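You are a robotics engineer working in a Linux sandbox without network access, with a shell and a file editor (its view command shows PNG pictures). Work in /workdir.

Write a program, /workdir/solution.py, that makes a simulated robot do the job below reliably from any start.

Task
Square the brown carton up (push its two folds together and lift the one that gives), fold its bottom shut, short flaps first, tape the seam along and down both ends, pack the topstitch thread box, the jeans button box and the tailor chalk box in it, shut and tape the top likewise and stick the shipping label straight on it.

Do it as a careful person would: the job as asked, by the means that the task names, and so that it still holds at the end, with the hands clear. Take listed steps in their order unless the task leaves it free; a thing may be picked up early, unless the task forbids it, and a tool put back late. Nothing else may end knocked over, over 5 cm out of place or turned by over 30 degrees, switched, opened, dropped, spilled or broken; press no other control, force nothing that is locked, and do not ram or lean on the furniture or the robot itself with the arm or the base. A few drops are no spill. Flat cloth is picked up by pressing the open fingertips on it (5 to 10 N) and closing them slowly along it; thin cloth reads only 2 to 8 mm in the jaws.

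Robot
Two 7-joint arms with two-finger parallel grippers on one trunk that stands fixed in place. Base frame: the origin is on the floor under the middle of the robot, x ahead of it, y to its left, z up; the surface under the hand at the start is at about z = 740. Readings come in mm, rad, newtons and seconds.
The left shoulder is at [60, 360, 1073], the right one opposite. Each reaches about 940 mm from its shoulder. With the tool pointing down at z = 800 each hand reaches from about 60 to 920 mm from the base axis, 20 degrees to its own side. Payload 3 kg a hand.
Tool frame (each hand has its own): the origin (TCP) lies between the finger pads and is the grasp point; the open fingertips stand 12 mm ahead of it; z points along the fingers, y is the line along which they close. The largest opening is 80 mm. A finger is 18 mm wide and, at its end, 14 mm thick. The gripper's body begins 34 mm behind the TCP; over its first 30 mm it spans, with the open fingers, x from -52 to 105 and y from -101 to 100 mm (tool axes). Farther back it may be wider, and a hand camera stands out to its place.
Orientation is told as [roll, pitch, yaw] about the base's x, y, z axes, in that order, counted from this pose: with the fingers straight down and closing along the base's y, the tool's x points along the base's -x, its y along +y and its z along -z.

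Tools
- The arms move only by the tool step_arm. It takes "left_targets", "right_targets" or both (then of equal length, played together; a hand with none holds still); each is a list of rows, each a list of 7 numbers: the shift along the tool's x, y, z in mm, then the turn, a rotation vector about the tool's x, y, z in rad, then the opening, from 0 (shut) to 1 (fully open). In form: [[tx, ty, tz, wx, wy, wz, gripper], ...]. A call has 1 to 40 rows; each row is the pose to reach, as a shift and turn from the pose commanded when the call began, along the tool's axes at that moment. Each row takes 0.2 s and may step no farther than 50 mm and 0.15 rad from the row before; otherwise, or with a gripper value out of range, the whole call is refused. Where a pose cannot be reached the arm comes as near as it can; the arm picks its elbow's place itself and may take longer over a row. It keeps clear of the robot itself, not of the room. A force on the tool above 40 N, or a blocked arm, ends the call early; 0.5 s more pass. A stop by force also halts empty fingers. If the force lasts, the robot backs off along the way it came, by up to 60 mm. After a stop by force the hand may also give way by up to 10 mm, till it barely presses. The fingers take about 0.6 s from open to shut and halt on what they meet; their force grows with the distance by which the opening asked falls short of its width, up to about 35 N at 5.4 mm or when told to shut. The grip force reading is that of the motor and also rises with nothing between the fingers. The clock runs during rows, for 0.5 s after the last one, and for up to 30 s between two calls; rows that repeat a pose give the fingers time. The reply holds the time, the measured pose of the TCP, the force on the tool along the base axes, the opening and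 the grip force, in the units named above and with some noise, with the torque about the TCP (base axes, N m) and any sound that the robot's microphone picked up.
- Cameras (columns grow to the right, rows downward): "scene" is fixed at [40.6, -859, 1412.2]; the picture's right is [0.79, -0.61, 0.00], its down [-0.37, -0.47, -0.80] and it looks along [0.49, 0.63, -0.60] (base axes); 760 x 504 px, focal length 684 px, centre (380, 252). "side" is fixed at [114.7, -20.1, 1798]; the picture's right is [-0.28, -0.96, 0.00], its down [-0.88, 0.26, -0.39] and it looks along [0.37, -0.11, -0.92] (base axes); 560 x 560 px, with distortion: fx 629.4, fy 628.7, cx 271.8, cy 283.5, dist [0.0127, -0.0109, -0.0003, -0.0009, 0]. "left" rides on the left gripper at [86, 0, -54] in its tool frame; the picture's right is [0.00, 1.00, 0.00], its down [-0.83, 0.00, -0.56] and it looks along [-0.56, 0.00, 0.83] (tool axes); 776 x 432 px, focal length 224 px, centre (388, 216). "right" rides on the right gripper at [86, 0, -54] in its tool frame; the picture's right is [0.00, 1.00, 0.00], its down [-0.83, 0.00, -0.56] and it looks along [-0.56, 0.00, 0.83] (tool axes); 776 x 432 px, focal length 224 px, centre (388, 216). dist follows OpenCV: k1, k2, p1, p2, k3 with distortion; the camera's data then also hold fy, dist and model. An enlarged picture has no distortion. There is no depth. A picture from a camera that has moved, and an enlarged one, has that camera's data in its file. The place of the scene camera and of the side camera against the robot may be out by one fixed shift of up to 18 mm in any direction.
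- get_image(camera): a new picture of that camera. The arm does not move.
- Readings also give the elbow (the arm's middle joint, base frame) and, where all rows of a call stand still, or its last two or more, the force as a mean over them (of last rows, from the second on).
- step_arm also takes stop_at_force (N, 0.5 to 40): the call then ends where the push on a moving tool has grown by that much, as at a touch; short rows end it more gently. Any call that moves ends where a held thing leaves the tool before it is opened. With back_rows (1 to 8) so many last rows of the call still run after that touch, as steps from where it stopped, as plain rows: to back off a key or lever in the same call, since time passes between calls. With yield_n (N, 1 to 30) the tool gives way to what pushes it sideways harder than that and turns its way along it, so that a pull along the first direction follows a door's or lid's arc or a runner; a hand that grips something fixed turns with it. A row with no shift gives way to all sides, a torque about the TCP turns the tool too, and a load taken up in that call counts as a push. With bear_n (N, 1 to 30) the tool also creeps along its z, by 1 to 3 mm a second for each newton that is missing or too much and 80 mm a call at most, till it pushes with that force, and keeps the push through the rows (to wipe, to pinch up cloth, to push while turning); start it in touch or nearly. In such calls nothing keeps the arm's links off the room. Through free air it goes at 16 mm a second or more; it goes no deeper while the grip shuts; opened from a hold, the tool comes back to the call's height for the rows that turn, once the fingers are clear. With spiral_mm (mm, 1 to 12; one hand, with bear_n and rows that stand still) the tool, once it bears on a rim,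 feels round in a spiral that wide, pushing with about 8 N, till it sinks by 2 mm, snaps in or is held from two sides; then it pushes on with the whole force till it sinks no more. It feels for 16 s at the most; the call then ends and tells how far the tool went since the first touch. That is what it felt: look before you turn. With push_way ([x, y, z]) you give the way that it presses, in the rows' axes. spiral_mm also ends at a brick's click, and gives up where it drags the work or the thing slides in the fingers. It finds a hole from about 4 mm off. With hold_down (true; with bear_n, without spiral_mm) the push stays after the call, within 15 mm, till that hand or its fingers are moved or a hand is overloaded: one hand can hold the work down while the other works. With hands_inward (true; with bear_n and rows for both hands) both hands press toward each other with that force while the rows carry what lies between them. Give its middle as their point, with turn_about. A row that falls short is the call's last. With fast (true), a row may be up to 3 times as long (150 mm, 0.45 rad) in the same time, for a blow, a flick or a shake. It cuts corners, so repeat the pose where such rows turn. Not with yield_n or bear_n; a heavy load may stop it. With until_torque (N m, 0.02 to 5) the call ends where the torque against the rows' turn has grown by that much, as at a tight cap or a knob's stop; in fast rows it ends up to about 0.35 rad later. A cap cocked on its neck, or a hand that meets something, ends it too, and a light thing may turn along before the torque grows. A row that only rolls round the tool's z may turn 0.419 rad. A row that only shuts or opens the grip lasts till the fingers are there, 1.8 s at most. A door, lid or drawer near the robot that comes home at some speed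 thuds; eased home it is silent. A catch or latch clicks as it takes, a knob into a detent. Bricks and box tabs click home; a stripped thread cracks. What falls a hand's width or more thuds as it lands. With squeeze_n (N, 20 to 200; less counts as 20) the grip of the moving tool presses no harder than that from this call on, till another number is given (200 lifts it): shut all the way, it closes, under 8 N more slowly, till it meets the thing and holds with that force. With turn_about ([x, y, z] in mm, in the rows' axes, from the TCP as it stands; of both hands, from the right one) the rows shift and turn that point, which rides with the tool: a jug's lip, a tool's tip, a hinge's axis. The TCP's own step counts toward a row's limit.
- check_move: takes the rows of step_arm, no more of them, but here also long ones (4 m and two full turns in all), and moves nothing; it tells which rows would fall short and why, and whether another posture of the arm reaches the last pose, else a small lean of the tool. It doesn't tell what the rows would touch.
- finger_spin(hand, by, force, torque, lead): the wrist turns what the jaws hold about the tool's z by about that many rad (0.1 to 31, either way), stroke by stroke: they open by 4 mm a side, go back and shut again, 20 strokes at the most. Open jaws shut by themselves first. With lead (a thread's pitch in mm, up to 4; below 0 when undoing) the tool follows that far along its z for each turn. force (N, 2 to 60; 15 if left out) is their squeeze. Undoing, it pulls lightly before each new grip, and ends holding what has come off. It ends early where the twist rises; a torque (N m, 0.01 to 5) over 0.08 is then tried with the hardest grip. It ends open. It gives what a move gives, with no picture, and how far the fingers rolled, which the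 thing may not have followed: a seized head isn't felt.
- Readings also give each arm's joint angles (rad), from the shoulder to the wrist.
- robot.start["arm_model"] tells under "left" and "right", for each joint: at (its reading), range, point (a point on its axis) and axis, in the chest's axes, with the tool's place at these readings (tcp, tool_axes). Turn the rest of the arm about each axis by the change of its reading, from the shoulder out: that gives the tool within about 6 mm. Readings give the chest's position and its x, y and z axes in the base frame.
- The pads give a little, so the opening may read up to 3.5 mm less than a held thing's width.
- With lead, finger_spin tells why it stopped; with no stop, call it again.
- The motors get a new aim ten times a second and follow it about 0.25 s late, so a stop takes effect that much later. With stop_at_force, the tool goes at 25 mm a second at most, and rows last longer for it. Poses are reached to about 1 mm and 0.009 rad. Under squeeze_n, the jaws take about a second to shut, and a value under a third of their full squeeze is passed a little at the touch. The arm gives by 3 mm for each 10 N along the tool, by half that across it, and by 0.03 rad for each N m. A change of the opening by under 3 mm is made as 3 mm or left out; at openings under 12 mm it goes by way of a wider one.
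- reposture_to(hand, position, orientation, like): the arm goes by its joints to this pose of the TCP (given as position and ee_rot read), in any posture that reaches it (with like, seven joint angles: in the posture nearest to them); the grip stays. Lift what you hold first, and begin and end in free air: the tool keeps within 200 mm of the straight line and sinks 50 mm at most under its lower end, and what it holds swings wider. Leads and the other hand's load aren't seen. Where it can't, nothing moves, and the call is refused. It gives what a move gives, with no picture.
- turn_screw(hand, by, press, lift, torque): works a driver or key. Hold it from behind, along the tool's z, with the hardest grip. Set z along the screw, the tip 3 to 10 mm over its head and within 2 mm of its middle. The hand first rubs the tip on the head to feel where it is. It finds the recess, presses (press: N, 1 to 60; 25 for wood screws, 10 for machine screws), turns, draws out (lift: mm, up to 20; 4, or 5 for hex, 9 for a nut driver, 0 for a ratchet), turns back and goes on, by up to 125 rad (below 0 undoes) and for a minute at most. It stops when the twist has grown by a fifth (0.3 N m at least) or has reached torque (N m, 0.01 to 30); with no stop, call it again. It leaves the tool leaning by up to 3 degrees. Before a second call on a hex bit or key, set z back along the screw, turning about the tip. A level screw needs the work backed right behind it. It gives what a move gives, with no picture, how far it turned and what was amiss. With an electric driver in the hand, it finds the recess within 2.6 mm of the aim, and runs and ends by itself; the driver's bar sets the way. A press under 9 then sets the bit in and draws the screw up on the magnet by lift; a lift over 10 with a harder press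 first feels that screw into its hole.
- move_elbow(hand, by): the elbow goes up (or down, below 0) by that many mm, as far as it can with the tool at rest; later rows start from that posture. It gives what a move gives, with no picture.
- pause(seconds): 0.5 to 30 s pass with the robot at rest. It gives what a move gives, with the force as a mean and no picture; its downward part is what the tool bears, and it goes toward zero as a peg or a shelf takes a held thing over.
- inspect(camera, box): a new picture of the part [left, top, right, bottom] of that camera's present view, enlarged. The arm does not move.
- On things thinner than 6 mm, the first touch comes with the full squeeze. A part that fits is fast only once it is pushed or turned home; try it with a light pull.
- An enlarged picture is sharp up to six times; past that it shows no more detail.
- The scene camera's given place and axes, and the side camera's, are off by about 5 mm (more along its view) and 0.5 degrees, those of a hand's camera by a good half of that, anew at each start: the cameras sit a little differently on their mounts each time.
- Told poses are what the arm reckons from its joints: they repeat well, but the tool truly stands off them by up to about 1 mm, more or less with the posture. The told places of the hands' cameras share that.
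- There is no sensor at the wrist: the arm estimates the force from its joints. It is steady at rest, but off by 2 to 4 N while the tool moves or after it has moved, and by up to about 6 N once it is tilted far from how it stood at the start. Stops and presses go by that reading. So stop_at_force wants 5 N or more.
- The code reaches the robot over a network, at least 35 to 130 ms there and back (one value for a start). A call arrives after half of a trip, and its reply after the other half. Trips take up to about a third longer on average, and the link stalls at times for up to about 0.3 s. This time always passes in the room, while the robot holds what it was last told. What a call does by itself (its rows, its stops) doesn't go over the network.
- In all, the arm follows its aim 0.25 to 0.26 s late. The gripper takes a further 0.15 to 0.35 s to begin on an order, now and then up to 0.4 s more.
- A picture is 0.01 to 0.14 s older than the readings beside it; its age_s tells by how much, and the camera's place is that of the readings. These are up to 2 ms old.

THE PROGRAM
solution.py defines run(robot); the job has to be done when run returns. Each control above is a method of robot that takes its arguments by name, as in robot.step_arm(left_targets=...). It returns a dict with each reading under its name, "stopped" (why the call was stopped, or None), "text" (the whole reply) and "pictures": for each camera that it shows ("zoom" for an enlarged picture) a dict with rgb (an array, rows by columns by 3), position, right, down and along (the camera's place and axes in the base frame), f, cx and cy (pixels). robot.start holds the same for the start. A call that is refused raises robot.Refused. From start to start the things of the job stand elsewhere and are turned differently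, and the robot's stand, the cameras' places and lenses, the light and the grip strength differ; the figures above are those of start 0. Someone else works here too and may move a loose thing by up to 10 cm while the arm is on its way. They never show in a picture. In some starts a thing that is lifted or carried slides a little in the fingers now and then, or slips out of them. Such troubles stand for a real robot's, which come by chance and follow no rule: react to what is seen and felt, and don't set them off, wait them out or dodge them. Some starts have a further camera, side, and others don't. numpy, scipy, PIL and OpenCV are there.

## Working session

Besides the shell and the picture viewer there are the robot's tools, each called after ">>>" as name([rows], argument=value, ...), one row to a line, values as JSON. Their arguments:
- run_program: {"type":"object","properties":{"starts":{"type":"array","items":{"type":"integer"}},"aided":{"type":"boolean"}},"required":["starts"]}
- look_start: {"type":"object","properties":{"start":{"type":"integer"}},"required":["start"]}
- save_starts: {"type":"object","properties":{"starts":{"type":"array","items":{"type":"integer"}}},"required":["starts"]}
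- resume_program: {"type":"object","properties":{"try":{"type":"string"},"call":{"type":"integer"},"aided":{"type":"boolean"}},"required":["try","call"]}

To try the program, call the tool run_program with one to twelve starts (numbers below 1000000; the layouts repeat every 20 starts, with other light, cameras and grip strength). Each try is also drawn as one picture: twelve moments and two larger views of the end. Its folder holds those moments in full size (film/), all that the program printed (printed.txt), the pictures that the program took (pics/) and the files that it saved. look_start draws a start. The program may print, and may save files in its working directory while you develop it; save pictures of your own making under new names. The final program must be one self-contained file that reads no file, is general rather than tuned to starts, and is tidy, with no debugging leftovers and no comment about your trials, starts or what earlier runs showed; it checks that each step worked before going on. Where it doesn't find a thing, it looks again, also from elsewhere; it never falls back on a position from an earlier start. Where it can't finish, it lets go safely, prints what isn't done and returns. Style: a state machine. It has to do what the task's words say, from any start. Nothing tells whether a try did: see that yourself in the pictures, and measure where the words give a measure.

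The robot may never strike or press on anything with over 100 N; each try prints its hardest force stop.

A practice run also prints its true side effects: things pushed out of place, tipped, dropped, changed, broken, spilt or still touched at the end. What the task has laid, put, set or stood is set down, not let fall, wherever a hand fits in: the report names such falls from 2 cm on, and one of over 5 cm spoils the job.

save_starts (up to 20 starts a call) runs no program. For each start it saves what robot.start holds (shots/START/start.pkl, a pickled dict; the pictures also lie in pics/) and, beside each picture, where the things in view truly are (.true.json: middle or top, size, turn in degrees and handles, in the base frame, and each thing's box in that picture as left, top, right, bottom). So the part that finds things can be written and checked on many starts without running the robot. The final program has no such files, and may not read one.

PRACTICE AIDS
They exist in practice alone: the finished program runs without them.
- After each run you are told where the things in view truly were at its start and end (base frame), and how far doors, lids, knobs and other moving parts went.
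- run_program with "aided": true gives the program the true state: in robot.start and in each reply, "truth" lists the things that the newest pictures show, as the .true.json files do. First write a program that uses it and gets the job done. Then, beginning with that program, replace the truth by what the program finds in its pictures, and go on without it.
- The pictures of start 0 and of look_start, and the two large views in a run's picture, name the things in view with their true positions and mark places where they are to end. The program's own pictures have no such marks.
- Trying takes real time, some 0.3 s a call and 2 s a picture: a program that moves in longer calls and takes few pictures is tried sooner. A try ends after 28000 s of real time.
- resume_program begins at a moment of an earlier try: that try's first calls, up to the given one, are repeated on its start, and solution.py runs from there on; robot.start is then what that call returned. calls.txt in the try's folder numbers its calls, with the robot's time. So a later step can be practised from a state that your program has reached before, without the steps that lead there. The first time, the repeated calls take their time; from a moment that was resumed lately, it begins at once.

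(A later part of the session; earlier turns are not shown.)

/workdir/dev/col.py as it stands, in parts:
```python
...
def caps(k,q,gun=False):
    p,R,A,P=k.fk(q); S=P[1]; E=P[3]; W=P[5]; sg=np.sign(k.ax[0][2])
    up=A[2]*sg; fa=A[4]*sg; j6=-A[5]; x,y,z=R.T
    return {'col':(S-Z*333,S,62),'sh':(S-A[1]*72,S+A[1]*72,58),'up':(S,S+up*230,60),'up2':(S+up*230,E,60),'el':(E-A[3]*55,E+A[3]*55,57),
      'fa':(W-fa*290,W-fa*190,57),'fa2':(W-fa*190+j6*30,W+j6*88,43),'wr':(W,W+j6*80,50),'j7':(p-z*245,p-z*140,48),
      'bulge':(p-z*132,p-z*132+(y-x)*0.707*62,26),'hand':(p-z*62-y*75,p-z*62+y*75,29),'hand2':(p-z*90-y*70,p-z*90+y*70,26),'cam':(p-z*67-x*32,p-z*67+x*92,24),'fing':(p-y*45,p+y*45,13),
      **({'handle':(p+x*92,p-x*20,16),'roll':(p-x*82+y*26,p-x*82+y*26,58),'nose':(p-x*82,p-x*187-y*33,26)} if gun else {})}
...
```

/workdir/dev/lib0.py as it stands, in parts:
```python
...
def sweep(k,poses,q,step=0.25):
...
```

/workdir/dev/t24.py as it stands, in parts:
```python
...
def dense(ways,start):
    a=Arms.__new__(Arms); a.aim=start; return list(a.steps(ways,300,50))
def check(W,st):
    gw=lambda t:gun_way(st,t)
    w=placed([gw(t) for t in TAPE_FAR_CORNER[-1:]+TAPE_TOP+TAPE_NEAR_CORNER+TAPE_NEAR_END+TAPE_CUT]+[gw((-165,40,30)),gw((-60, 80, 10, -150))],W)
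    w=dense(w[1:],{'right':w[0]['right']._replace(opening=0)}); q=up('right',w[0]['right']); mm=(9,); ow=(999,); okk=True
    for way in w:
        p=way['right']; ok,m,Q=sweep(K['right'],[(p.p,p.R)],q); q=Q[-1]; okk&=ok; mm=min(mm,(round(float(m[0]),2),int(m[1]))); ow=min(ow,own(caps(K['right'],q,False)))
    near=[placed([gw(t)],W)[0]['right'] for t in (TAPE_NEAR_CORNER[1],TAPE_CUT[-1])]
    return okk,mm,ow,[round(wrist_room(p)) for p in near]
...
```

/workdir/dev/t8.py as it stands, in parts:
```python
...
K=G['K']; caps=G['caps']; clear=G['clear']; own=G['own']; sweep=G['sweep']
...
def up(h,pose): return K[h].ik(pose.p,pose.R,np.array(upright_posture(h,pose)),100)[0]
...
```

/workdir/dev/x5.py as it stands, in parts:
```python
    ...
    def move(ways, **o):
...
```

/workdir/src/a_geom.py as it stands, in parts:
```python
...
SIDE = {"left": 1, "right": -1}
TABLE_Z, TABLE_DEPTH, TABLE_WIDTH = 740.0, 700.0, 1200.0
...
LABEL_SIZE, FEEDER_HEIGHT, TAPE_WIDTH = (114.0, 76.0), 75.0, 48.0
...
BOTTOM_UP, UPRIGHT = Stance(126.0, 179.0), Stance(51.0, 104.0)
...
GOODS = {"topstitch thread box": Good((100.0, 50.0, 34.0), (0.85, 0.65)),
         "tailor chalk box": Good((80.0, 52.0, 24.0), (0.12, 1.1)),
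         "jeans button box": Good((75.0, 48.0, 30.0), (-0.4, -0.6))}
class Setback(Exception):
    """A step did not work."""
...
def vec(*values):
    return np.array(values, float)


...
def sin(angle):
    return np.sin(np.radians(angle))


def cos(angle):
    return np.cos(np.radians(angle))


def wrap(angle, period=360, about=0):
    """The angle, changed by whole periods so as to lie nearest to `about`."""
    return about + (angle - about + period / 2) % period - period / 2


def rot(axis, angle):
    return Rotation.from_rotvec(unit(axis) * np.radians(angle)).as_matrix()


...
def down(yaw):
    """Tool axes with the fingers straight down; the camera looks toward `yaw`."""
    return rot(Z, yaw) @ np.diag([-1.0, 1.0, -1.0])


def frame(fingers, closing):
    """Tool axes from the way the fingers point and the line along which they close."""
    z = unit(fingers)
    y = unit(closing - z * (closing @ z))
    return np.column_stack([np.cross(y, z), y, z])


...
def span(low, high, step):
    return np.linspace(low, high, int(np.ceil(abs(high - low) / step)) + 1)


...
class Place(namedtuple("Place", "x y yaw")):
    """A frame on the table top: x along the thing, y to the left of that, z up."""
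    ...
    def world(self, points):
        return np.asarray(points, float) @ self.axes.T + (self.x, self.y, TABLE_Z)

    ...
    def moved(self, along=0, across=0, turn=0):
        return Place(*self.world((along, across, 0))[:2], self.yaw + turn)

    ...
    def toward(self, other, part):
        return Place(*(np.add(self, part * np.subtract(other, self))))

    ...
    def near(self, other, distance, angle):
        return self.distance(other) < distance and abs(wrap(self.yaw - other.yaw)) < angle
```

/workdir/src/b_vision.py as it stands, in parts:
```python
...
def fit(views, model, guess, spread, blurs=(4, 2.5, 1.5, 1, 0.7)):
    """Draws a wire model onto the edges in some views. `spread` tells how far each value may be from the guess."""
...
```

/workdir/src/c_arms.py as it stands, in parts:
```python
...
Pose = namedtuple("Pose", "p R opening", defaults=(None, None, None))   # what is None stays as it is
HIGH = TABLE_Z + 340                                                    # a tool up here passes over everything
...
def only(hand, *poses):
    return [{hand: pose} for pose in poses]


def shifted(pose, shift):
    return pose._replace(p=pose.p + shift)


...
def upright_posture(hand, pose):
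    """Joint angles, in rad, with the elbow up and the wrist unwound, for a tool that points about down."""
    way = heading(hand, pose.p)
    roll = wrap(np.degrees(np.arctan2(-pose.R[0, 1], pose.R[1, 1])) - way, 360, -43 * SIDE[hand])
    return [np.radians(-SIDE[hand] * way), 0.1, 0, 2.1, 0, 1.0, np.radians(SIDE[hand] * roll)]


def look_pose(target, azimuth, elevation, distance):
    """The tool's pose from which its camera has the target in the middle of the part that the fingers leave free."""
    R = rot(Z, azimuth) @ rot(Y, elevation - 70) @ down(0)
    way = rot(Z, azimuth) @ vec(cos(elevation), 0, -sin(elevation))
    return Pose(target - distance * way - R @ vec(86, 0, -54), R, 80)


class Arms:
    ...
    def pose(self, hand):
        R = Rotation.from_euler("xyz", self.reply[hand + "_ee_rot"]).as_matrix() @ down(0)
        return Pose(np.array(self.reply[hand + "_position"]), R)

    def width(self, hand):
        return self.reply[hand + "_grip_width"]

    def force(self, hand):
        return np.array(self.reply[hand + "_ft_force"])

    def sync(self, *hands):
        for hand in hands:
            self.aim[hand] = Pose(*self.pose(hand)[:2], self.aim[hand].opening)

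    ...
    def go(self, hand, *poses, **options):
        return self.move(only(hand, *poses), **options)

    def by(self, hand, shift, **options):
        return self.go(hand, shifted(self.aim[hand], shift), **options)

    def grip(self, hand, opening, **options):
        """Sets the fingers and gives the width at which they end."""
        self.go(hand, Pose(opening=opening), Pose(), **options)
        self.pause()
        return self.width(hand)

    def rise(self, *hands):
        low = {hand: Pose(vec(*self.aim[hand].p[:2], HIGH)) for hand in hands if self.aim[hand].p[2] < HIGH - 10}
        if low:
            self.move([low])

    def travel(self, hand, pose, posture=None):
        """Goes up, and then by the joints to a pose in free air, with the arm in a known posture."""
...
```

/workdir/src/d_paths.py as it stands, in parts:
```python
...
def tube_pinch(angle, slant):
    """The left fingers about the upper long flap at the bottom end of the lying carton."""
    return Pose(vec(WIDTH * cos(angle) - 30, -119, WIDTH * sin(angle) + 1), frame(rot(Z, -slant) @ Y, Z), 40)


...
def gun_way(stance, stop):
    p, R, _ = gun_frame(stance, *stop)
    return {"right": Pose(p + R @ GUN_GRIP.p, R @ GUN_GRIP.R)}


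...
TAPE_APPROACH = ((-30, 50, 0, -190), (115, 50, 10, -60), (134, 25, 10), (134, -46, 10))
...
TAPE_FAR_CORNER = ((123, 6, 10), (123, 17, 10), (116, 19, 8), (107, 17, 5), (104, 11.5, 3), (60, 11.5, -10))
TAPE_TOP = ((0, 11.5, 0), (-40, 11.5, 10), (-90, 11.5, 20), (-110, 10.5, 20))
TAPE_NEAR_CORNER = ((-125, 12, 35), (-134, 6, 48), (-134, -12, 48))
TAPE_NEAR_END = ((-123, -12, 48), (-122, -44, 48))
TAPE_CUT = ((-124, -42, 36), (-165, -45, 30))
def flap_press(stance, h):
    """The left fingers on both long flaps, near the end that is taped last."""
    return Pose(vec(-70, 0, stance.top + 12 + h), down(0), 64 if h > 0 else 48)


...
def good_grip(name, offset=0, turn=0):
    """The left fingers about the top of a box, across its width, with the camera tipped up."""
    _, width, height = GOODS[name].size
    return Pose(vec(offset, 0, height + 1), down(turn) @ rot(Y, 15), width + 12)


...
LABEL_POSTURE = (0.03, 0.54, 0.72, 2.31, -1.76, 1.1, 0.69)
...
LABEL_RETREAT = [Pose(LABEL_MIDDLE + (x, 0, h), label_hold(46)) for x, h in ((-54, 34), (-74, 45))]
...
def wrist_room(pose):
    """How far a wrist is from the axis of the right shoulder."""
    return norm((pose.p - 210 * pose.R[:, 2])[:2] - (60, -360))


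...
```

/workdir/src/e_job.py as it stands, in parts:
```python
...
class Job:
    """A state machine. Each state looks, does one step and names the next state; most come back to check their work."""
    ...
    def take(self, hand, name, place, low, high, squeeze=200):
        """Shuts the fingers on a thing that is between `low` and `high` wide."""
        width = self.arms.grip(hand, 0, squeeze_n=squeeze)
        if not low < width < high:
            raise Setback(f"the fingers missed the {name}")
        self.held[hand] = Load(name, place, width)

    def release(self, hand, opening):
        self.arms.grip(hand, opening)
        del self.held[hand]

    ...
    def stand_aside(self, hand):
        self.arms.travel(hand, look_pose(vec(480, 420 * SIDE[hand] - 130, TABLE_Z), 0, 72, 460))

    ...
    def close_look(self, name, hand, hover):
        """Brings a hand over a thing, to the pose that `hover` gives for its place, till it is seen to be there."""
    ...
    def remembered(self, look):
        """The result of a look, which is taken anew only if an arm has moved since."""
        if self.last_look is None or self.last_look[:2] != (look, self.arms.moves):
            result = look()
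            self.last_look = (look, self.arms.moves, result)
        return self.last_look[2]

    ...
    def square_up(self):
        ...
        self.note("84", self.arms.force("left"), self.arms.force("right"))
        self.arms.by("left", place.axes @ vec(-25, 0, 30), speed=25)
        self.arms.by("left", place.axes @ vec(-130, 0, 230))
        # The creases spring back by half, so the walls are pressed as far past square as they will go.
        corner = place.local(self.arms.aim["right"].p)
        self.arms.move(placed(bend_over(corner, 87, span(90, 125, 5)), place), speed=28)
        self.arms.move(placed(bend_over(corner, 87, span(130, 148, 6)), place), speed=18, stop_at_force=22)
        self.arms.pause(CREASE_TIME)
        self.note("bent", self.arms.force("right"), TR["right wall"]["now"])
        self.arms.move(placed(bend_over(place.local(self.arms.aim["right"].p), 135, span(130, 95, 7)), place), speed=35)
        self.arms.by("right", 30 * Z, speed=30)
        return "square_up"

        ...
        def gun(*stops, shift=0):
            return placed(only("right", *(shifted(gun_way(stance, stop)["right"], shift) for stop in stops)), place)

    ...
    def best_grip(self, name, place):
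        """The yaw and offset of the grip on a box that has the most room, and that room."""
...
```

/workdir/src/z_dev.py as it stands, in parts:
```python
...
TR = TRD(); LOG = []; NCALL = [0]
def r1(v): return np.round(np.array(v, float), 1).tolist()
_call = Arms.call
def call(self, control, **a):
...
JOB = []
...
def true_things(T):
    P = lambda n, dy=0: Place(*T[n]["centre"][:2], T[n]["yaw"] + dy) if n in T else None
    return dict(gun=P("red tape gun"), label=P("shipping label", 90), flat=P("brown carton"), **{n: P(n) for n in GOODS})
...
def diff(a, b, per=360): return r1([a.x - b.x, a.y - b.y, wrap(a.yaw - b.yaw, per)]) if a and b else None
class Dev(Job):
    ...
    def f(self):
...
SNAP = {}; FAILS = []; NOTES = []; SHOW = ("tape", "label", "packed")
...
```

```bash
cd /workdir; dev/sub <<'E'
@@ c_arms
<<<<
def placed(ways, place):
    """Waypoints, each {hand: pose}, taken from the frame of a place into the base frame."""
    return [{hand: Pose(None if p is None else place.world(p), None if R is None else place.axes @ R, opening)
             for hand, (p, R, opening) in way.items()} for way in ways]
====
def at(place, pose):
    """A pose, taken from the frame of a place into the base frame."""
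    p, R, opening = pose
    return Pose(None if p is None else place.world(p), None if R is None else place.axes @ R, opening)


def placed(ways, place):
    """Waypoints, each {hand: pose}, taken from the frame of a place into the base frame."""
    return [{hand: at(place, pose) for hand, pose in way.items()} for way in ways]
>>>>
<<<<
        reply = self.call("reposture_to", hand=hand, position=pose.p.tolist(),
                          orientation=Rotation.from_matrix(pose.R @ down(0)).as_euler("xyz").tolist(),
                          like=[float(q) for q in posture or upright_posture(hand, pose)])
        self.sync(hand)
====
        try:
            self.reposture(hand, pose, posture)
        except Refusal:
            self.reposture(hand, Pose(vec(480, 300 * SIDE[hand] - 100, HIGH + 40), down(0)))
            self.reposture(hand, pose, posture)

    def reposture(self, hand, pose, posture=None):
        reply = self.call("reposture_to", hand=hand, position=pose.p.tolist(),
                          orientation=Rotation.from_matrix(pose.R @ down(0)).as_euler("xyz").tolist(),
                          like=[float(q) for q in posture or upright_posture(hand, pose)])
        self.sync(hand)
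>>>>
<<<<
            raise Setback(f"{control} was refused: {refusal}") from None
====
            raise Refusal(f"{control} was refused: {refusal}") from None
>>>>
@@ a_geom
<<<<
    """A step did not work."""

====
    """A step did not work."""


class Refusal(Setback):
    """The robot did not take a call, and nothing moved."""

>>>>
@@ d_paths
<<<<
GUN_GRIP = Pose(vec(-38, -15.5, 29), down(0) @ rot(Y, -17), 44)

====
GUN_GRIP = Pose(vec(-38, -15.5, 29), down(0) @ rot(Y, -17))
GUN_NOSE, GUN_SWING = 152, 281          # the nose's x; from there to the grip for turning the gun over

>>>>
<<<<
def gun_frame(stance, x, h, lean, y=0):
====
def gun_raised(side, angle):
    """The right fingers on the end of the gun's handle, which is raised about the nose. `side` is 1 if overturned."""
    return Pose(vec(GUN_NOSE - GUN_SWING * cos(angle), 17 * side, GUN_SWING * sin(angle)),
                rot(Y, (5 - angle) / 2) @ down(90 - 90 * side))


def gun_frame(stance, x, h, lean, y=0):
>>>>
<<<<
    ways = placed([gun_way(stance, stop) for stop in TAPE_APPROACH] + only("left", flap_press(stance, 110)), place)
====
    ways = placed([gun_way(stance, stop) for stop in TAPE_APPROACH] + only("left", flap_press(stance, 110)), place)
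>>>>
<<<<
        wrist_is_free = wrist_room(placed(only("left", LABEL_RETREAT[-1]), place)[0]["left"]) > 212
====
        wrist_is_free = wrist_room(at(place, LABEL_RETREAT[-1])) > 212
>>>>
@@ e_job
<<<<
        self.held = {hand: load for hand, load in self.held.items() if self.arms.width(hand) > load.width / 2}
        for hand, load in list(self.held.items()):
            if load.name == "carton":
                del self.held[hand]
                self.arms.by(hand, Z * (TABLE_Z + 150 - self.arms.aim[hand].p[2]), speed=25, stop_at_force=6)
            else:
                self.arms.rise(hand)
====
        for hand, load in list(self.held.items()):
            p = self.arms.aim[hand].p
            if self.arms.width(hand) < load.width / 2:
                del self.held[hand]
                if load.name in self.things:
                    self.things[load.name] = Place(*p[:2], load.place.yaw)
            elif load.name == "carton":
                del self.held[hand]
                self.arms.by(hand, Z * (TABLE_Z + 150 - p[2]), speed=25, stop_at_force=6)
            elif load.name == "gun":
                self.arms.by(hand, 100 * Z)
            else:
                self.arms.rise(hand)
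>>>>
<<<<
        """Brings a hand over a thing, to the pose that `hover` gives for its place, till it is seen to be there."""
====
        """Brings a hand over a thing, to the pose that `hover` gives for its place, till it is seen there. Gives its fit."""
>>>>
<<<<
                return self.things[name]
        raise Setback(f"the {name} does not stay where it was seen")
====
                return found._replace(place=self.things[name])
        raise Setback(f"the {name} does not stay where it was seen")
>>>>
<<<<
    def see_gun(self):
....
        self.things["gun"] = place
        self.arms.rise("right")
====
    def see_gun(self):
        return self.close_look("gun", "right", lambda place: at(place, Pose(vec(-48, 0, 170), down(0), 80)))

    def grip_gun(self, place, grip, squeeze):
        self.arms.go("right", at(place, shifted(grip, 50 * Z)._replace(opening=44)))
        if self.arms.go("right", at(place, grip), stop_at_force=10):
            raise Setback("the fingers came down on something")
        self.take("right", "gun", place, 18, 26, squeeze)

    def take_gun(self):
        """Lifts the gun a little. One that lies overturned is turned up first."""
        for _ in range(3):
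            found = self.remembered(self.see_gun)
            if not found.extras:
                self.grip_gun(found.place, GUN_GRIP, 200)
                self.gun_home = self.gun_home or found.place
                self.arms.by("right", 45 * Z, speed=100)
                return
            self.turn_gun_up(found.place)
        raise Setback("the gun stays overturned")

    def turn_gun_up(self, place):
        """Raises the gun by the end of its handle till it hangs, and lays it down on its other side."""
        goal = Place(self.table.x + 170, self.gun_park.y + 40, -35)
        self.grip_gun(place, gun_raised(1, 4), 20)
        try:
            hanging = [at(place, gun_raised(1, angle)) for angle in span(4, 66, 9)]
            self.arms.go("right", *hanging, speed=100, spin=20)
            start, end = shifted(hanging[-1], 50 * Z), at(goal, shifted(gun_raised(-1, 76), 35 * Z))
            yaws = np.linspace(wrap(place.yaw), goal.yaw + 180, 5)
            self.arms.go("right", *(Pose(start.p + part * (end.p - start.p), rot(Z, yaw) @ rot(Y, 66 * part - 30) @ down(0))
                                    for part, yaw in zip(np.linspace(0, 1, 5), yaws)), speed=100, spin=30)
            self.arms.by("right", -65 * Z, speed=25, stop_at_force=6)
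            angle = np.degrees(np.arcsin(min(0.96, (self.arms.aim["right"].p[2] - TABLE_Z) / GUN_SWING)))
            self.arms.go("right", *(at(goal, gun_raised(-1, each)) for each in span(angle - 6, 7, 8)), speed=80, spin=20)
        finally:
            del self.held["right"]
        self.arms.grip("right", 44)
        self.things["gun"] = goal

    def put_gun(self, place):
        height = self.arms.aim["right"].p[2] - TABLE_Z - GUN_GRIP.p[2]
        self.arms.go("right", *(at(place, shifted(GUN_GRIP, h * Z)) for h in (height, 15)), speed=150, spin=23)
        self.arms.go("right", at(place, shifted(GUN_GRIP, -5 * Z)), speed=25, stop_at_force=6)
        self.release("right", 44)
        self.things["gun"] = place
        self.arms.rise("right")
>>>>
<<<<
        pinch = placed(only("left", tube_pinch(90, 35)), place)[0]["left"]
====
        pinch = at(place, tube_pinch(90, 35))
>>>>
<<<<
            def at(place, up):
====
            def both(place, up):
>>>>
<<<<
            self.arms.move(at(places[0], 150) + at(places[0], 9))
            self.arms.move(at(places[0], 9) * 9, bear_n=8)
====
            self.arms.move(both(places[0], 150) + both(places[0], 9))
            self.arms.move(both(places[0], 9) * 9, bear_n=8)
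>>>>
<<<<
                    for way in at(a.toward(b, part), depth)]
====
                    for way in both(a.toward(b, part), depth)]
>>>>
<<<<
            self.arms.move(at(places[-1], 150))
====
            self.arms.move(both(places[-1], 150))
>>>>
<<<<
        pinches = [placed(only("left", tube_pinch(angle, slant)), place)[0]["left"] for slant in (15, 25, 35)]
====
        pinches = [at(place, tube_pinch(angle, slant)) for slant in (15, 25, 35)]
>>>>
<<<<
        self.arms.travel("right", placed(only("right", shifted(wide, 110 * Z)), start)[0]["right"])
====
        self.arms.travel("right", at(start, shifted(wide, 110 * Z)))
>>>>
<<<<
        self.take_gun()
        self.arms.by("right", 170 * Z, speed=125)
====
        self.take_gun()
>>>>
<<<<
        arms.move(gun(TAPE_APPROACH[0]), speed=125, spin=23)
====
        arms.move(only("right", at(self.gun_park, shifted(GUN_GRIP, 45 * Z))) + gun(TAPE_APPROACH[0]), speed=125, spin=23)
>>>>
<<<<
            there = self.best_grip(name, place)[0]
            return placed(only("left", shifted(good_grip(name), 150 * Z)._replace(opening=80)), there)[0]["left"]

        place, offset, gap = self.best_grip(name, self.close_look(name, "left", hover))
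====
            return at(self.best_grip(name, place)[0], shifted(good_grip(name), 150 * Z)._replace(opening=80))

        place, offset, gap = self.best_grip(name, self.close_look(name, "left", hover).place)
>>>>
<<<<
        over = placed(only("left", shifted(grip, (205 - floor) * Z)), place)[0]["left"]
====
        over = at(place, shifted(grip, (205 - floor) * Z))
>>>>
<<<<
        self.arms.travel("left", placed(only("left", shifted(press, 150 * Z)), place)[0]["left"])
====
        self.arms.travel("left", at(place, shifted(press, 150 * Z)))
>>>>
<<<<
        place = self.close_look("label", "left", lambda place: look_pose(place.world((0, 0, FEEDER_HEIGHT)), place.yaw, 72, 220))
====
        place = self.close_look("label", "left",
                                lambda place: look_pose(place.world((0, 0, FEEDER_HEIGHT)), place.yaw, 72, 220)).place
>>>>
<<<<
        self.arms.travel("left", placed(only("left", shifted(under, vec(-50, 0, 120))), place)[0]["left"], LABEL_POSTURE)
====
        self.arms.travel("left", at(place, shifted(under, vec(-50, 0, 120))), LABEL_POSTURE)
>>>>
<<<<
        if self.remembered(self.see_gun).near(self.gun_home, 15, 8):
====
        found = self.remembered(self.see_gun)
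        if found.place.near(self.gun_home, 15, 8) and not found.extras:
>>>>
@@ z_dev
<<<<
        e = diff(f.place, t) + [r1(f.angle - TR["right wall"]["now"])] if t else [0]
====
        e = diff(f.place, t) + [r1(f.angle - TR.get("right wall", {"now": 2})["now"])] if t else [0]
>>>>
<<<<
        p = Job.close_look(self, name, *a); e = diff(p, true_things(TR)[name], 180 if name in GOODS else 360) or [0]
        if VERBOSE or max(map(abs, e)) > 3: print("   close", name, r1(p), "err", e)
====
        p = Job.close_look(self, name, *a); e = diff(p.place, true_things(TR)[name], 180 if name in GOODS else 360) or [0]
        if VERBOSE or max(map(abs, e)) > 3 or (name == "gun" and self.gun_home and not p.place.near(self.gun_park, 10, 5) and not p.place.near(self.gun_home, 10, 5)): print("   close", name, r1(p.place), p.extras, "err", e)
>>>>
<<<<
            elif n in self.truth and h + "_position" in r and n != "brown carton":
====
            elif n in self.truth and h + "_position" in r and n != "brown carton" and h + "_position" in r:
>>>>
E
sed -i 's/self.note("bent", self.arms.force("right"), TR\["right wall"\]\["now"\])/self.note("bent", self.arms.force("right"), self.flaps())/' src/e_job.py
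grep -n "GUN_GRIP" src/*.py | grep -v "^src/e_job.*at(" | cut -c1-170
```

```text
src/d_paths.py:11:GUN_GRIP = Pose(vec(-38, -15.5, 29), down(0) @ rot(Y, -17))
src/d_paths.py:103:    return {"right": Pose(p + R @ GUN_GRIP.p, R @ GUN_GRIP.R)}
src/e_job.py:219:        outline_of_gun = np.vstack([footprint(-155, 155, -65, 65), hand_points(GUN_GRIP)])
src/e_job.py:240:                self.grip_gun(found.place, GUN_GRIP, 200)
src/e_job.py:267:        height = self.arms.aim["right"].p[2] - TABLE_Z - GUN_GRIP.p[2]
src/e_job.py:375:            gun_and_hand = self.gun_home.world(np.vstack([footprint(-155, 155, -65, 65), hand_points(GUN_GRIP)]))
src/e_job.py:509:            return place.local(p + R @ GUN_GRIP.R.T @ (ROLLER - GUN_GRIP.p))
```

```bash
cd /workdir; sed -i 's/goal = Place(self.table.x + 170, self.gun_park.y + 40, -35)/goal = Place(self.table.x + 170, self.gun_park.y + 55, -35)/' src/e_job.py
cat > dev/t34.py <<'E'
exec(open('/workdir/dev/t24.py').read().split("def check")[0])
def route(place,goal):
    hanging=[at(place,gun_raised(1,a)) for a in span(4,66,9)]
    start,end=shifted(hanging[-1],50*Z),at(goal,shifted(gun_raised(-1,76),35*Z))
    yaws=np.linspace(wrap(place.yaw),goal.yaw+180,5)
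    mid=[Pose(start.p+part*(end.p-start.p),rot(Z,yaw)@rot(Y,66*part-30)@down(0)) for part,yaw in zip(np.linspace(0,1,5),yaws)]
    return hanging+mid+[shifted(mid[-1],-40*Z)]+[at(goal,gun_raised(-1,a)) for a in span(68,7,8)]
for tx,py in ((243,-620),(243,-790),(441,-700)):
  goal=Place(tx+170,py+55,-35)
  for x,y,yaw in ((415,-683,62),(460,-737,78),(480,-560,20),(500,-560,-40),(480,-600,130),(500,-600,-110),(600,-650,60),(650,-600,-30)):
    w=only('right',*route(Place(x,y,yaw),goal)); w=dense(w[1:],{'right':w[0]['right']._replace(opening=0)}); q=up('right',w[0]['right']); mm=(9,); ow=(999,); bad=[]
    for i,way in enumerate(w):
        p=way['right']; ok,m,Q=sweep(K['right'],[(p.p,p.R)],q); q=Q[-1]; mm=min(mm,(round(float(m[0]),2),int(m[1]))); ow=min(ow,own(caps(K['right'],q,False)))
        if not ok: bad.append(i)
    print(tx,py,(x,y,yaw),bad[:1]+bad[-1:],len(w),mm,ow)
E
python3 dev/t34.py; dev/build maxfail=4; python3 dev/mock.py 7,0,0 11,0.01,1
```

```text
243 -620 (415, -683, 62) [] 30 (0.05, 4) (55, 'wr', 'sh')
243 -620 (460, -737, 78) [] 30 (0.05, 4) (55, 'wr', 'sh')
243 -620 (480, -560, 20) [] 34 (0.05, 4) (55, 'wr', 'sh')
243 -620 (500, -560, -40) [] 38 (0.05, 4) (55, 'wr', 'sh')
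243 -620 (480, -600, 130) [] 26 (0.05, 4) (55, 'wr', 'sh')
243 -620 (500, -600, -110) [41, 45] 46 (0.0, 3) (47, 'wr', 'sh')
243 -620 (600, -650, 60) [] 30 (0.05, 4) (55, 'wr', 'sh')
243 -620 (650, -600, -30) [] 38 (0.05, 4) (55, 'wr', 'sh')
243 -790 (415, -683, 62) [19, 19] 30 (0.0, 7) (157, 'wr', 'sh')
243 -790 (460, -737, 78) [19, 19] 30 (0.0, 7) (157, 'wr', 'sh')
243 -790 (480, -560, 20) [23, 23] 34 (0.0, 7) (117, 'wr', 'sh')
243 -790 (500, -560, -40) [27, 27] 38 (0.0, 7) (157, 'wr', 'sh')
243 -790 (480, -600, 130) [15, 15] 26 (0.0, 7) (157, 'wr', 'sh')
243 -790 (500, -600, -110) [] 46 (0.4, 4) (160, 'wr', 'sh')
243 -790 (600, -650, 60) [19, 19] 30 (0.0, 7) (157, 'wr', 'sh')
243 -790 (650, -600, -30) [27, 27] 38 (0.0, 7) (157, 'wr', 'sh')
441 -700 (415, -683, 62) [] 30 (0.64, 4) (253, 'wr', 'sh')
441 -700 (460, -737, 78) [] 30 (0.64, 4) (253, 'wr', 'sh')
441 -700 (480, -560, 20) [] 34 (0.23, 4) (117, 'wr', 'sh')
441 -700 (500, -560, -40) [] 38 (0.2, 4) (162, 'wr', 'col')
441 -700 (480, -600, 130) [] 26 (0.64, 4) (253, 'wr', 'sh')
441 -700 (500, -600, -110) [] 46 (0.61, 4) (226, 'wr', 'sh')
441 -700 (600, -650, 60) [] 30 (0.63, 4) (254, 'wr', 'sh')
441 -700 (650, -600, -30) [] 38 (0.64, 4) (254, 'wr', 'sh')
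7 0.0 0 ok [] ['[431] return_gunEND t=0 calls=439 fails=[]']
11 0.01 1 ok [] ["END t=0 calls=894 fails=['place_flat']"]
```

```bash
cd /workdir; sed -i 's/goal = Place(self.table.x + 170, self.gun_park.y + 55, -35)/goal = Place(max(self.table.x + 170, 470), max(self.table.y + 170, -620), -35)/' src/e_job.py
sed -i 's/for tx,py in .*/for tx,py in ((243,-725),(243,-900),(441,-800)):/; s/goal=Place(tx+170,py+55,-35)/goal=Place(max(tx+170,470),max(py+170,-620),-35)/' dev/t34.py; python3 dev/t34.py | awk 'NR%2==0'; dev/build maxfail=3 v=1 resume=072_start46:335 stop=label
```

```text
243 -725 (460, -737, 78) [] 30 (0.15, 4) (89, 'wr', 'sh')
243 -725 (500, -560, -40) [] 38 (0.19, 4) (96, 'wr', 'sh')
243 -725 (500, -600, -110) [] 46 (0.07, 4) (69, 'wr', 'sh')
243 -725 (650, -600, -30) [] 38 (0.17, 4) (92, 'wr', 'sh')
243 -900 (460, -737, 78) [] 30 (0.19, 4) (96, 'wr', 'sh')
243 -900 (500, -560, -40) [] 38 (0.2, 4) (125, 'wr', 'sh')
243 -900 (500, -600, -110) [] 46 (0.28, 4) (125, 'wr', 'sh')
243 -900 (650, -600, -30) [] 38 (0.22, 4) (108, 'wr', 'sh')
441 -800 (460, -737, 78) [] 30 (0.59, 4) (243, 'wr', 'sh')
441 -800 (500, -560, -40) [] 38 (0.2, 4) (162, 'wr', 'col')
441 -800 (500, -600, -110) [] 46 (0.56, 4) (226, 'wr', 'sh')
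441 -800 (650, -600, -30) [] 38 (0.59, 4) (243, 'wr', 'sh')
```

>>> resume_program(try="072_start46", call=335, aided=true)

```text
start 46: the program ran to its end; ended at 1017 s after 124 calls; force stops 0; side effects: none; picture: runs/073_start46/film.png
truly, at the start (base frame, mm): brown carton middle [429.0, -121.0, 742.0], turned -84.0 degrees; topstitch thread box middle [499.0, 204.0, 757.0], turned 114.0 degrees; brown carton inside top [384.0, -126.0, 818.0], turned -84.0 degrees; jeans button box middle [325.0, 55.0, 755.0], turned -26.0 degrees; tailor chalk box middle [364.0, 217.0, 752.0], turned 80.0 degrees; shipping label middle [650.0, 109.0, 815.0], turned -86.0 degrees; label feeder middle [676.0, 111.0, 777.0], turned -86.0 degrees; brown carton back top flap middle [533.0, -260.0, 751.0], turned to 0.0 degrees (shut 90.0, open 0.0); brown carton back wall middle [445.0, -270.0, 751.0], turned to 178.0 degrees (shut 90.0, open 0.0); brown carton front top flap middle [517.0, -111.0, 742.0], turned to 0.0 degrees (shut 90.0, open 0.0); brown carton right top flap middle [533.0, -296.0, 744.0], turned to -0.0 degrees (shut 90.0, open 0.0); brown carton left top flap middle [509.0, -77.0, 748.0], turned to 0.0 degrees (shut 90.0, open 0.0); brown carton right wall middle [449.0, -305.0, 744.0], turned to 2.0 degrees (shut 90.0, open 0.0); brown carton left wall middle [425.0, -86.0, 748.0], turned to 2.0 degrees (shut 90.0, open 0.0); brown carton back bottom flap middle [357.0, -279.0, 751.0], turned to 0.0 degrees (shut 90.0, open 0.0); brown carton front bottom flap middle [340.0, -130.0, 742.0], turned to 0.0 degrees (shut 90.0, open 0.0)
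truly, at the end (base frame, mm): brown carton middle [518.0, -348.0, 792.0], turned -160.0 degrees; topstitch thread box middle [488.0, -276.0, 760.0], turned -70.0 degrees; jeans button box middle [489.0, -277.0, 816.0], turned 109.0 degrees; tailor chalk box middle [488.0, -276.0, 789.0], turned -70.0 degrees; shipping label middle [650.0, 109.0, 815.0], turned -86.0 degrees; brown carton left top flap middle [559.0, -253.0, 836.0], turned to 95.4 degrees (shut 90.0, open 0.0); carton leaflet middle [817.0, -275.0, 873.0], turned -91.0 degrees; brown carton front top flap middle [505.0, -312.0, 843.0], turned to 90.4 degrees (shut 90.0, open 0.0); brown carton left wall middle [594.0, -238.0, 792.0], turned to 87.5 degrees (shut 90.0, open 0.0); brown carton back top flap middle [473.0, -241.0, 843.0], turned to 90.5 degrees (shut 90.0, open 0.0); brown carton left bottom flap middle [559.0, -253.0, 748.0], turned to 93.0 degrees (shut 90.0, open 0.0); brown carton right top flap middle [419.0, -300.0, 835.0], turned to 96.6 degrees (shut 90.0, open 0.0); brown carton back wall middle [460.0, -205.0, 792.0], turned to 92.5 degrees (shut 90.0, open 0.0); brown carton front bottom flap middle [505.0, -312.0, 742.0], turned to 90.0 degrees (shut 90.0, open 0.0); brown carton back bottom flap middle [473.0, -241.0, 742.0], turned to 90.0 degrees (shut 90.0, open 0.0); brown carton right wall middle [384.0, -314.0, 792.0], turned to 87.5 degrees (shut 90.0, open 0.0)
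truly, parts that move: brown carton back top flap turns from 90 (shut) to 0 (open) degrees: 0 at the start, -74.3 to 90.5 on the way, 90.5 at the end; brown carton back wall turns from 90 (shut) to 0 (open) degrees: 178 at the start, 45.1 to 178 on the way, 92.5 at the end; brown carton front top flap turns from 90 (shut) to 0 (open) degrees: 0 at the start, -73.8 to 90.5 on the way, 90.4 at the end; brown carton right top flap turns from 90 (shut) to 0 (open) degrees: -0 at the start, -0.5 to 163.8 on the way, 96.6 at the end; brown carton left top flap turns from 90 (shut) to 0 (open) degrees: 0 at the start, 0 to 161.9 on the way, 95.4 at the end; brown carton right wall turns from 90 (shut) to 0 (open) degrees: 2 at the start, 2 to 134.9 on the way, 87.5 at the end; brown carton left wall turns from 90 (shut) to 0 (open) degrees: 2 at the start, 2 to 134.9 on the way, 87.5 at the end; brown carton back bottom flap turns from 90 (shut) to 0 (open) degrees: 0 at the start, -2.1 to 90.5 on the way, 90 at the end
[337]   carton [488.4, -274.4, 19.6] [-2, 96, 106, 51, 51] s0.87 err [0.4, 0.1, 0.3, 0.5]
   close gun [457.0, -738.7, 78.3] True err [-2.0, -0.7, 1.3]
   [353] SLID gun [[-42, -1, 4], [-15, 0, 8]] w 22.0
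   [354] SLID gun [[-49, 0, 2], [-17, 0, 9]] w 22.0
   [355] SLID gun [[143, 0, -126], [47, -1, -36]] w 22.0
   close gun [481.7, -616.4, -34.8] False err [-0.3, -0.4, 0.2]
 <r>   wall 0 True [125,1,59] [6,1,-1] [-3,0,14]
 <rr> <r>   top [58,1,119] [2,-1,10] 0 22
 <rrrrrr>   near [-86,-1,119] [2,2,14]
   [386] SLID gun [[-7, -11, 4], [-7, 12, -3]] w 27.0
   [386] ['the right upper arm leant on something, up to 11 N', 'heard: rip']
   wall 0 False [-124,1,92] [0,-1,1] [-4,4,21]
   wall 2 False [-122,1,92] [0,-1,1] [-4,4,21]
   wall 4 False [-120,1,92] [0,-1,1] [-4,4,21]
   down [-119,0,59] [1,-1,2] [-4,4,22] 27
 <s>   [398] SLID gun [[-4, 0, 0], [-5, 0, -1]] w 22.0
[401]   carton [488.5, -274.6, 19.6] [-2, 90, 90, 90, 90] s0.72 err [-0.0, 0.9, 0.2, 0.4]
   tape 100 12 100
   close gun [487.5, -515.5, 349.3] False err [-0.5, -0.5, 0.3]
   wall 0 False [125,0,57] [4,1,-1] [-4,3,15]
 <r>   wall -3 True [124,-1,58] [4,2,-1] [-4,3,15]
 <rr> <r>   top [60,0,119] [0,0,10] 0 22
 <rrrrrr>   near [-85,-1,119] [1,-1,12]
 <r> <r>   wall 0 True [-128,0,90] [-8,-3,2] [-7,3,19]
 <rrsr>   down [-126,0,57] [-6,-1,2] [-7,3,20] 22
 <srs>[449]   carton [489.5, -275.8, 20.0] [-2, 90, 90, 90, 90] s0.72 err [0.5, 0.7, 0.1, 0.5]
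   tape 100 100 100
[459] labelstopped
END t=1017 calls=459 fails=[]
```

```bash
cd /workdir; dev/sub <<'E'
@@ z_dev
<<<<
    r = _call(self, control, **a)
====
    r = _call(self, control, **a)
    REPL.append(dict(n=NCALL[0], control=control, state=JOB and JOB[0].state, **{k: v for k, v in r.items() if k not in ("pictures", "truth")}))
>>>>
<<<<
LAST = {}; INHAND = {}
====
LAST = {}; INHAND = {}; REPL = []
>>>>
<<<<
pickle.dump(SNAP, open("snap.pkl", "wb"))
====
pickle.dump(SNAP, open("snap.pkl", "wb")); pickle.dump(REPL, open("replies.pkl", "wb"))
>>>>
E
cat > dev/x9.py <<'E'

def experiment(job):
    a = job.arms
    print(np.round(a.reply["right_joint angles"], 2).tolist(), r1(a.reply["right_elbow"]), r1(a.pose("right").p), r1(job.carton_place))
    ims = [a.call("get_image", camera="scene")["pictures"]["scene"]["rgb"]]
    try: ims.append(a.call("get_image", camera="side")["pictures"]["side"]["rgb"][:504])
    except Setback: pass
    Image.fromarray(np.hstack(ims)).save("x.png")
    for by in (-40, -40, 120, 40):
        r = a.call("move_elbow", hand="right", by=by); print(by, np.round(a.reply["right_joint angles"], 2).tolist(), r1(a.reply["right_elbow"]), r1(a.width("right")), r1(a.force("right")))
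E
ls runs/073_start46; grep -n "" runs/073_start46/calls.txt | sed -n '1,3p;384,388p'; dev/build exp=x9 resume=073_start46:386
```

```text
calls.txt
film
film.png
notes.txt
pics
printed.txt
snap.pkl
solution.py
views.pkl
1:1 0.8 s step_arm
2:2 2.9 s reposture_to
3:3 3.7 s step_arm
384:384 837.6 s step_arm
385:385 839.7 s step_arm
386:386 848.3 s step_arm
387:387 849.9 s step_arm
388:388 851.1 s pause
```

>>> resume_program(try="073_start46", call=386, aided=true)

```text
start 46: the program ran to its end; ended at 858 s after 8 calls; force stops 0; side effects: kit carton back top is still touched; kit gun is still touched; picture: runs/074_start46/film.png
truly, at the start (base frame, mm): brown carton middle [429.0, -121.0, 742.0], turned -84.0 degrees; topstitch thread box middle [499.0, 204.0, 757.0], turned 114.0 degrees; brown carton inside top [384.0, -126.0, 818.0], turned -84.0 degrees; jeans button box middle [325.0, 55.0, 755.0], turned -26.0 degrees; tailor chalk box middle [364.0, 217.0, 752.0], turned 80.0 degrees; shipping label middle [650.0, 109.0, 815.0], turned -86.0 degrees; label feeder middle [676.0, 111.0, 777.0], turned -86.0 degrees; brown carton back top flap middle [533.0, -260.0, 751.0], turned to 0.0 degrees (shut 90.0, open 0.0); brown carton back wall middle [445.0, -270.0, 751.0], turned to 178.0 degrees (shut 90.0, open 0.0); brown carton front top flap middle [517.0, -111.0, 742.0], turned to 0.0 degrees (shut 90.0, open 0.0); brown carton right top flap middle [533.0, -296.0, 744.0], turned to -0.0 degrees (shut 90.0, open 0.0); brown carton left top flap middle [509.0, -77.0, 748.0], turned to 0.0 degrees (shut 90.0, open 0.0); brown carton right wall middle [449.0, -305.0, 744.0], turned to 2.0 degrees (shut 90.0, open 0.0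); brown carton left wall middle [425.0, -86.0, 748.0], turned to 2.0 degrees (shut 90.0, open 0.0); brown carton back bottom flap middle [357.0, -279.0, 751.0], turned to 0.0 degrees (shut 90.0, open 0.0); brown carton front bottom flap middle [340.0, -130.0, 742.0], turned to 0.0 degrees (shut 90.0, open 0.0)
truly, at the end (base frame, mm): brown carton middle [516.0, -346.0, 792.0], turned -161.0 degrees; shipping label middle [650.0, 109.0, 815.0], turned -86.0 degrees; brown carton back top flap middle [472.0, -240.0, 843.0], turned to 90.5 degrees (shut 90.0, open 0.0); brown carton back wall middle [460.0, -204.0, 792.0], turned to 92.5 degrees (shut 90.0, open 0.0); red tape gun middle [295.0, -343.0, 951.0], turned 23.0 degrees; brown carton left top flap middle [558.0, -252.0, 836.0], turned to 95.4 degrees (shut 90.0, open 0.0); brown carton front top flap middle [504.0, -310.0, 843.0], turned to 90.4 degrees (shut 90.0, open 0.0); brown carton right top flap middle [418.0, -298.0, 835.0], turned to 96.6 degrees (shut 90.0, open 0.0); brown carton back bottom flap middle [472.0, -240.0, 742.0], turned to 90.0 degrees (shut 90.0, open 0.0); brown carton left wall middle [594.0, -238.0, 792.0], turned to 87.5 degrees (shut 90.0, open 0.0); brown carton right wall middle [382.0, -312.0, 792.0], turned to 87.5 degrees (shut 90.0, open 0.0); carton leaflet middle [817.0, -275.0, 873.0], turned -91.0 degrees; label feeder middle [676.0, 111.0, 777.0], turned -86.0 degrees
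truly, parts that move: brown carton back top flap turns from 90 (shut) to 0 (open) degrees: 0 at the start, 0 to 90.5 on the way, 90.5 at the end; brown carton back wall turns from 90 (shut) to 0 (open) degrees: 178 at the start, 92.5 to 178 on the way, 92.5 at the end; brown carton front top flap turns from 90 (shut) to 0 (open) degrees: 0 at the start, 0 to 90.4 on the way, 90.4 at the end; brown carton right top flap turns from 90 (shut) to 0 (open) degrees: -0 at the start, -0 to 96.6 on the way, 96.6 at the end; brown carton left top flap turns from 90 (shut) to 0 (open) degrees: 0 at the start, 0 to 95.4 on the way, 95.4 at the end; brown carton right wall turns from 90 (shut) to 0 (open) degrees: 2 at the start, 2 to 87.5 on the way, 87.5 at the end; brown carton left wall turns from 90 (shut) to 0 (open) degrees: 2 at the start, 2 to 87.5 on the way, 87.5 at the end; brown carton back bottom flap turns from 90 (shut) to 0 (open) degrees: 0 at the start, 0 to 90.1 on the way, 90 at the end
[-1.41, -0.24, 0.68, 2.84, 0.74, 1.85, -0.63] [109.3, -338.0, 1395.0] [259.7, -356.4, 975.8] [488.7, -274.4, 19.6]
-40 [0.34, -0.53, -1.21, 2.91, 0.43, 1.5, -0.22] [-42.1, -479.1, 1360.0] 26.6 [-4.0, -1.0, -0.5]
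-40 [0.43, -0.73, -1.37, 2.92, 0.28, 1.43, -0.05] [-88.0, -516.1, 1318.9] 26.6 [-3.3, -1.5, -0.8]
120 [-0.02, -0.29, -0.77, 2.88, 0.6, 1.64, -0.42] [26.3, -417.0, 1393.2] 26.6 [-3.2, -0.8, -1.4]
40 [-0.38, -0.22, -0.39, 2.87, 0.65, 1.7, -0.5] [52.0, -390.9, 1398.1] 26.6 [-3.2, -1.3, -0.6]
END t=858 calls=394 fails=[]
```

```bash
cd /workdir; ls runs/074_start46 runs/074_start46/pics | head -20; python3 -c "
from PIL import Image
im=Image.open('runs/074_start46/x.png'); print(im.size); im.save('v/a.png')"
```

```text
runs/074_start46:
calls.txt
film
film.png
notes.txt
pics
printed.txt
replies.pkl
snap.pkl
solution.py
views.pkl
x.png

runs/074_start46/pics:
439_left.json
439_left.png
440_right.json
440_right.png
441_scene.json
441_scene.png
(1320, 504)
```

View /workdir/v/a.png

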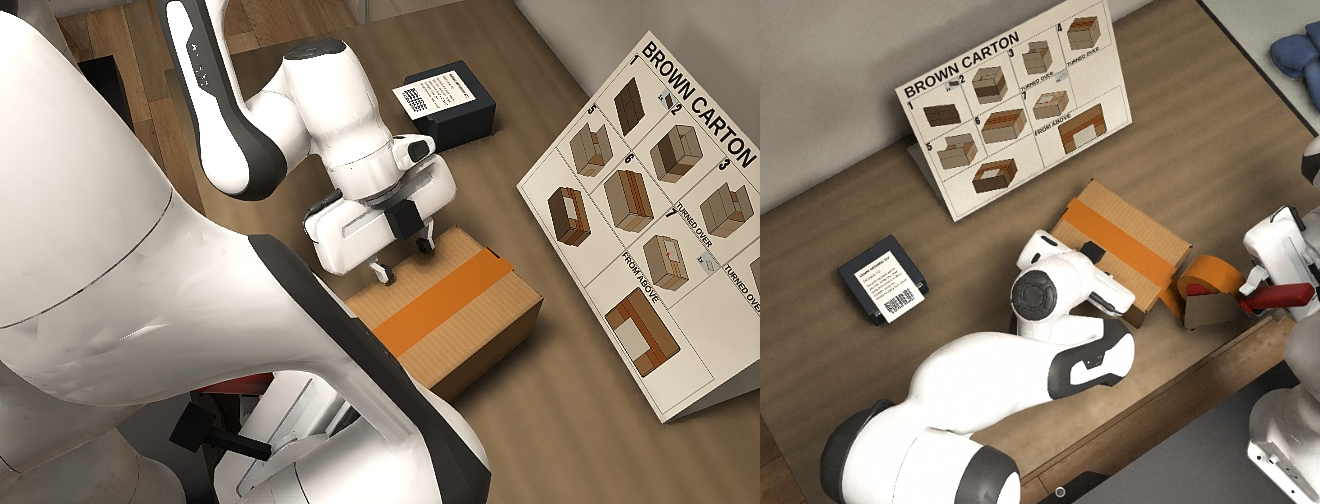

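```bash
cd /workdir; sed -n '/^class Kin/,/^def [a-z]*(/p' dev/lib0.py | head -50; grep -n "def sweep" -A14 dev/*.py | head -30; grep -n "def up" -A4 dev/t8.py
```

```text
class Kin:
    def __init__(s,start,h):
        m=start['arm_model'][h]; s.at=np.array(m['at']); s.ax=np.array([unit(a) for a in m['axis']]); c=np.array(start['chest position'])
        s.pt=np.array(m['point'])+c; s.tcp=np.array(m['tcp'])+c; s.R=Rot.from_matrix(np.array(m['tool_axes']).T).as_matrix(); s.lo,s.hi=np.array(m['range']).T
        s.K=[np.array([[0,-a[2],a[1]],[a[2],0,-a[0]],[-a[1],a[0],0]]) for a in s.ax]; s.K2=[k@k for k in s.K]
    def fk(s,q):
        R=np.eye(3); t=np.zeros(3); A=[];P=[]
        for i in range(7):
            A.append(R@s.ax[i]); P.append(R@s.pt[i]+t); d=q[i]-s.at[i]
            Ri=np.eye(3)+np.sin(d)*s.K[i]+(1-np.cos(d))*s.K2[i]; t=t+R@(s.pt[i]-Ri@s.pt[i]); R=R@Ri
        return R@s.tcp+t,R@s.R,np.array(A),np.array(P)
    def margin(s,q): return np.minimum(q-s.lo,s.hi-q)
    def ik(s,p,R,q,n=60,null=0.3):
        q=np.array(q,float)
        for it in range(n):
            pc,Rc,A,P=s.fk(q); e=np.r_[(p-pc)/300,rlog(R@Rc.T)]
            J=np.vstack([np.cross(A,pc-P).T/300,A.T]); Ji=J.T@np.linalg.inv(J@J.T+1e-3*np.eye(6))
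            g=np.exp(-(q-s.lo)/0.3)-np.exp(-(s.hi-q)/0.3)
            dq=Ji@e+(null if it<n-5 else 0)*(np.eye(7)-Ji@J)@g
            q=np.clip(q+dq*min(1,0.4/(np.abs(dq).max()+1e-9)),s.lo,s.hi)
            if np.abs(dq).max()<2e-3 and np.linalg.norm(e)<2e-3: break
        return q,np.linalg.norm(e)<6e-3
    def all(s,p,R,n=20):
        rg=np.random.default_rng(0); out=[]
        for i in range(n):
            q,ok=s.ik(p,R,rg.uniform(s.lo,s.hi)*0.6+0.4*s.at,100)
            if ok and all(np.abs(q-o).max()>0.4 for o in out): out.append(q)
        return sorted(out,key=lambda q:-s.margin(q).min())
def sweep(k,poses,q,step=0.25):
dev/lib0.py:131:def sweep(k,poses,q,step=0.25):
dev/lib0.py-132-    "follow poses by IK; returns ok, least margin, joint, list of q"
dev/lib0.py-133-    p0,Ra=k.fk(q)[:2]; Q=[]; ok=True; m=(9,0)
dev/lib0.py-134-    for p,R in poses:
dev/lib0.py-135-        n=int(max(np.linalg.norm(p-p0)/80,np.linalg.norm(rlog(Ra.T@R))/step))+1
dev/lib0.py-136-        for a in np.arange(1,n+1)/n:
dev/lib0.py-137-            q,o=k.ik(p0+a*(p-p0),Ra@rexp(a*rlog(Ra.T@R)),q,30); ok&=o; g=k.margin(q); m=min(m,(round(g.min(),2),g.argmin()+1))
dev/lib0.py-138-        Q.append(q); p0,Ra=p,R
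dev/lib0.py-139-    return ok,m,Q
dev/lib0.py-140-def flap_pose(H,out,a,r,R,w=40):
dev/lib0.py-141-    "TCP so that the inner fingertip lies on the outer face of a flap (hinge H) folded by a"
dev/lib0.py-142-    d=-out*np.sin(D(a))+Z*np.cos(D(a)); n=out*np.cos(D(a))+Z*np.sin(D(a))
dev/lib0.py-143-    y=R[:,1]*-np.sign(R[:,1]@out); e=[y*k+R[:,2]*12 for k in (w,w+14)]
dev/lib0.py-144-    return H+d*(r-(e[0]+e[1])@d/2)+n*(2-min(k@n for k in e))
dev/lib0.py-145-def gun_pose(roller,axis,lean,ga=-48):
15:def up(h,pose): return K[h].ik(pose.p,pose.R,np.array(upright_posture(h,pose)),100)[0]
16-for W in [Place(490,-272,18),Place(460,-272,18),Place(570,-270,18),Place(490,-330,18),Place(490,-220,18),Place(490,-272,30),Place(450,-272,30),Place(450,-300,40),Place(430,-300,40),Place(430,-250,40),Place(490,-272,40)]:
17-    print(tuple(W))
18-    for st in (BOTTOM_UP,UPRIGHT):
19-        g=placed([{'right':Pose(vec(30,-330,230),down(-10))}],W)[0]['right']
```

```bash
cd /workdir; cat > dev/x9.py <<'E'

def experiment(job):
    a = job.arms; job.stand_aside("left")
    q = lambda: np.round(a.reply["right_joint angles"], 1).tolist()
    for W, st, park, q3 in [((490, -272, 19), UPRIGHT, (500, -680, 5), None), ((490, -272, 19), UPRIGHT, (500, -680, 5), -0.6), ((490, -272, 19), UPRIGHT, (500, -680, 5), -1.2),
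                        ((490, -272, 19), BOTTOM_UP, (500, -780, 5), None), ((490, -272, 19), BOTTOM_UP, (500, -780, 5), -1.2), ((480, -290, 18), UPRIGHT, (440, -620, 5), None), ((480, -290, 18), UPRIGHT, (440, -620, 5), -1.2),
                        ((540, -260, 18), UPRIGHT, (600, -700, 5), -1.2), ((490, -270, 28), UPRIGHT, (500, -680, 5), -1.2)]:
        W, park = Place(*W), Place(*park); gun = lambda *s: placed([gun_way(st, t) for t in s], W); out = []
        try:
            a.travel("right", at(park, Pose(vec(-48, 0, 170), down(0), 22))); a.go("right", at(park, shifted(GUN_GRIP, 100 * Z))); out.append(q())
            a.move(gun(TAPE_APPROACH[0]), speed=125, spin=23); out.append(q())
            if q3:
                j = np.array(a.reply["right_joint angles"]); j[0] -= q3 - j[2]; j[2] = q3
                a.reposture("right", a.aim["right"], j.tolist()); out.append(q())
            a.move(gun(*TAPE_APPROACH[1:]), speed=100); out.append(q())
            a.move(gun(*TAPE_FAR_CORNER, *TAPE_TOP[:-1]), speed=40); out.append(q())
            a.move(gun(TAPE_TOP[-1], *TAPE_NEAR_CORNER), speed=20, spin=14); out.append(q())
            a.move(gun(*TAPE_NEAR_END, *TAPE_CUT, (-165, 40, 30)), speed=40); out.append(q()[:3])
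            a.move(gun((-60, 80, 10, -150)))
        except Setback as e: print(e)
        print(tuple(W), st.top, q3, str(out).replace(" ", ""))
E
dev/build exp=x9
```

```text
(no output)
```

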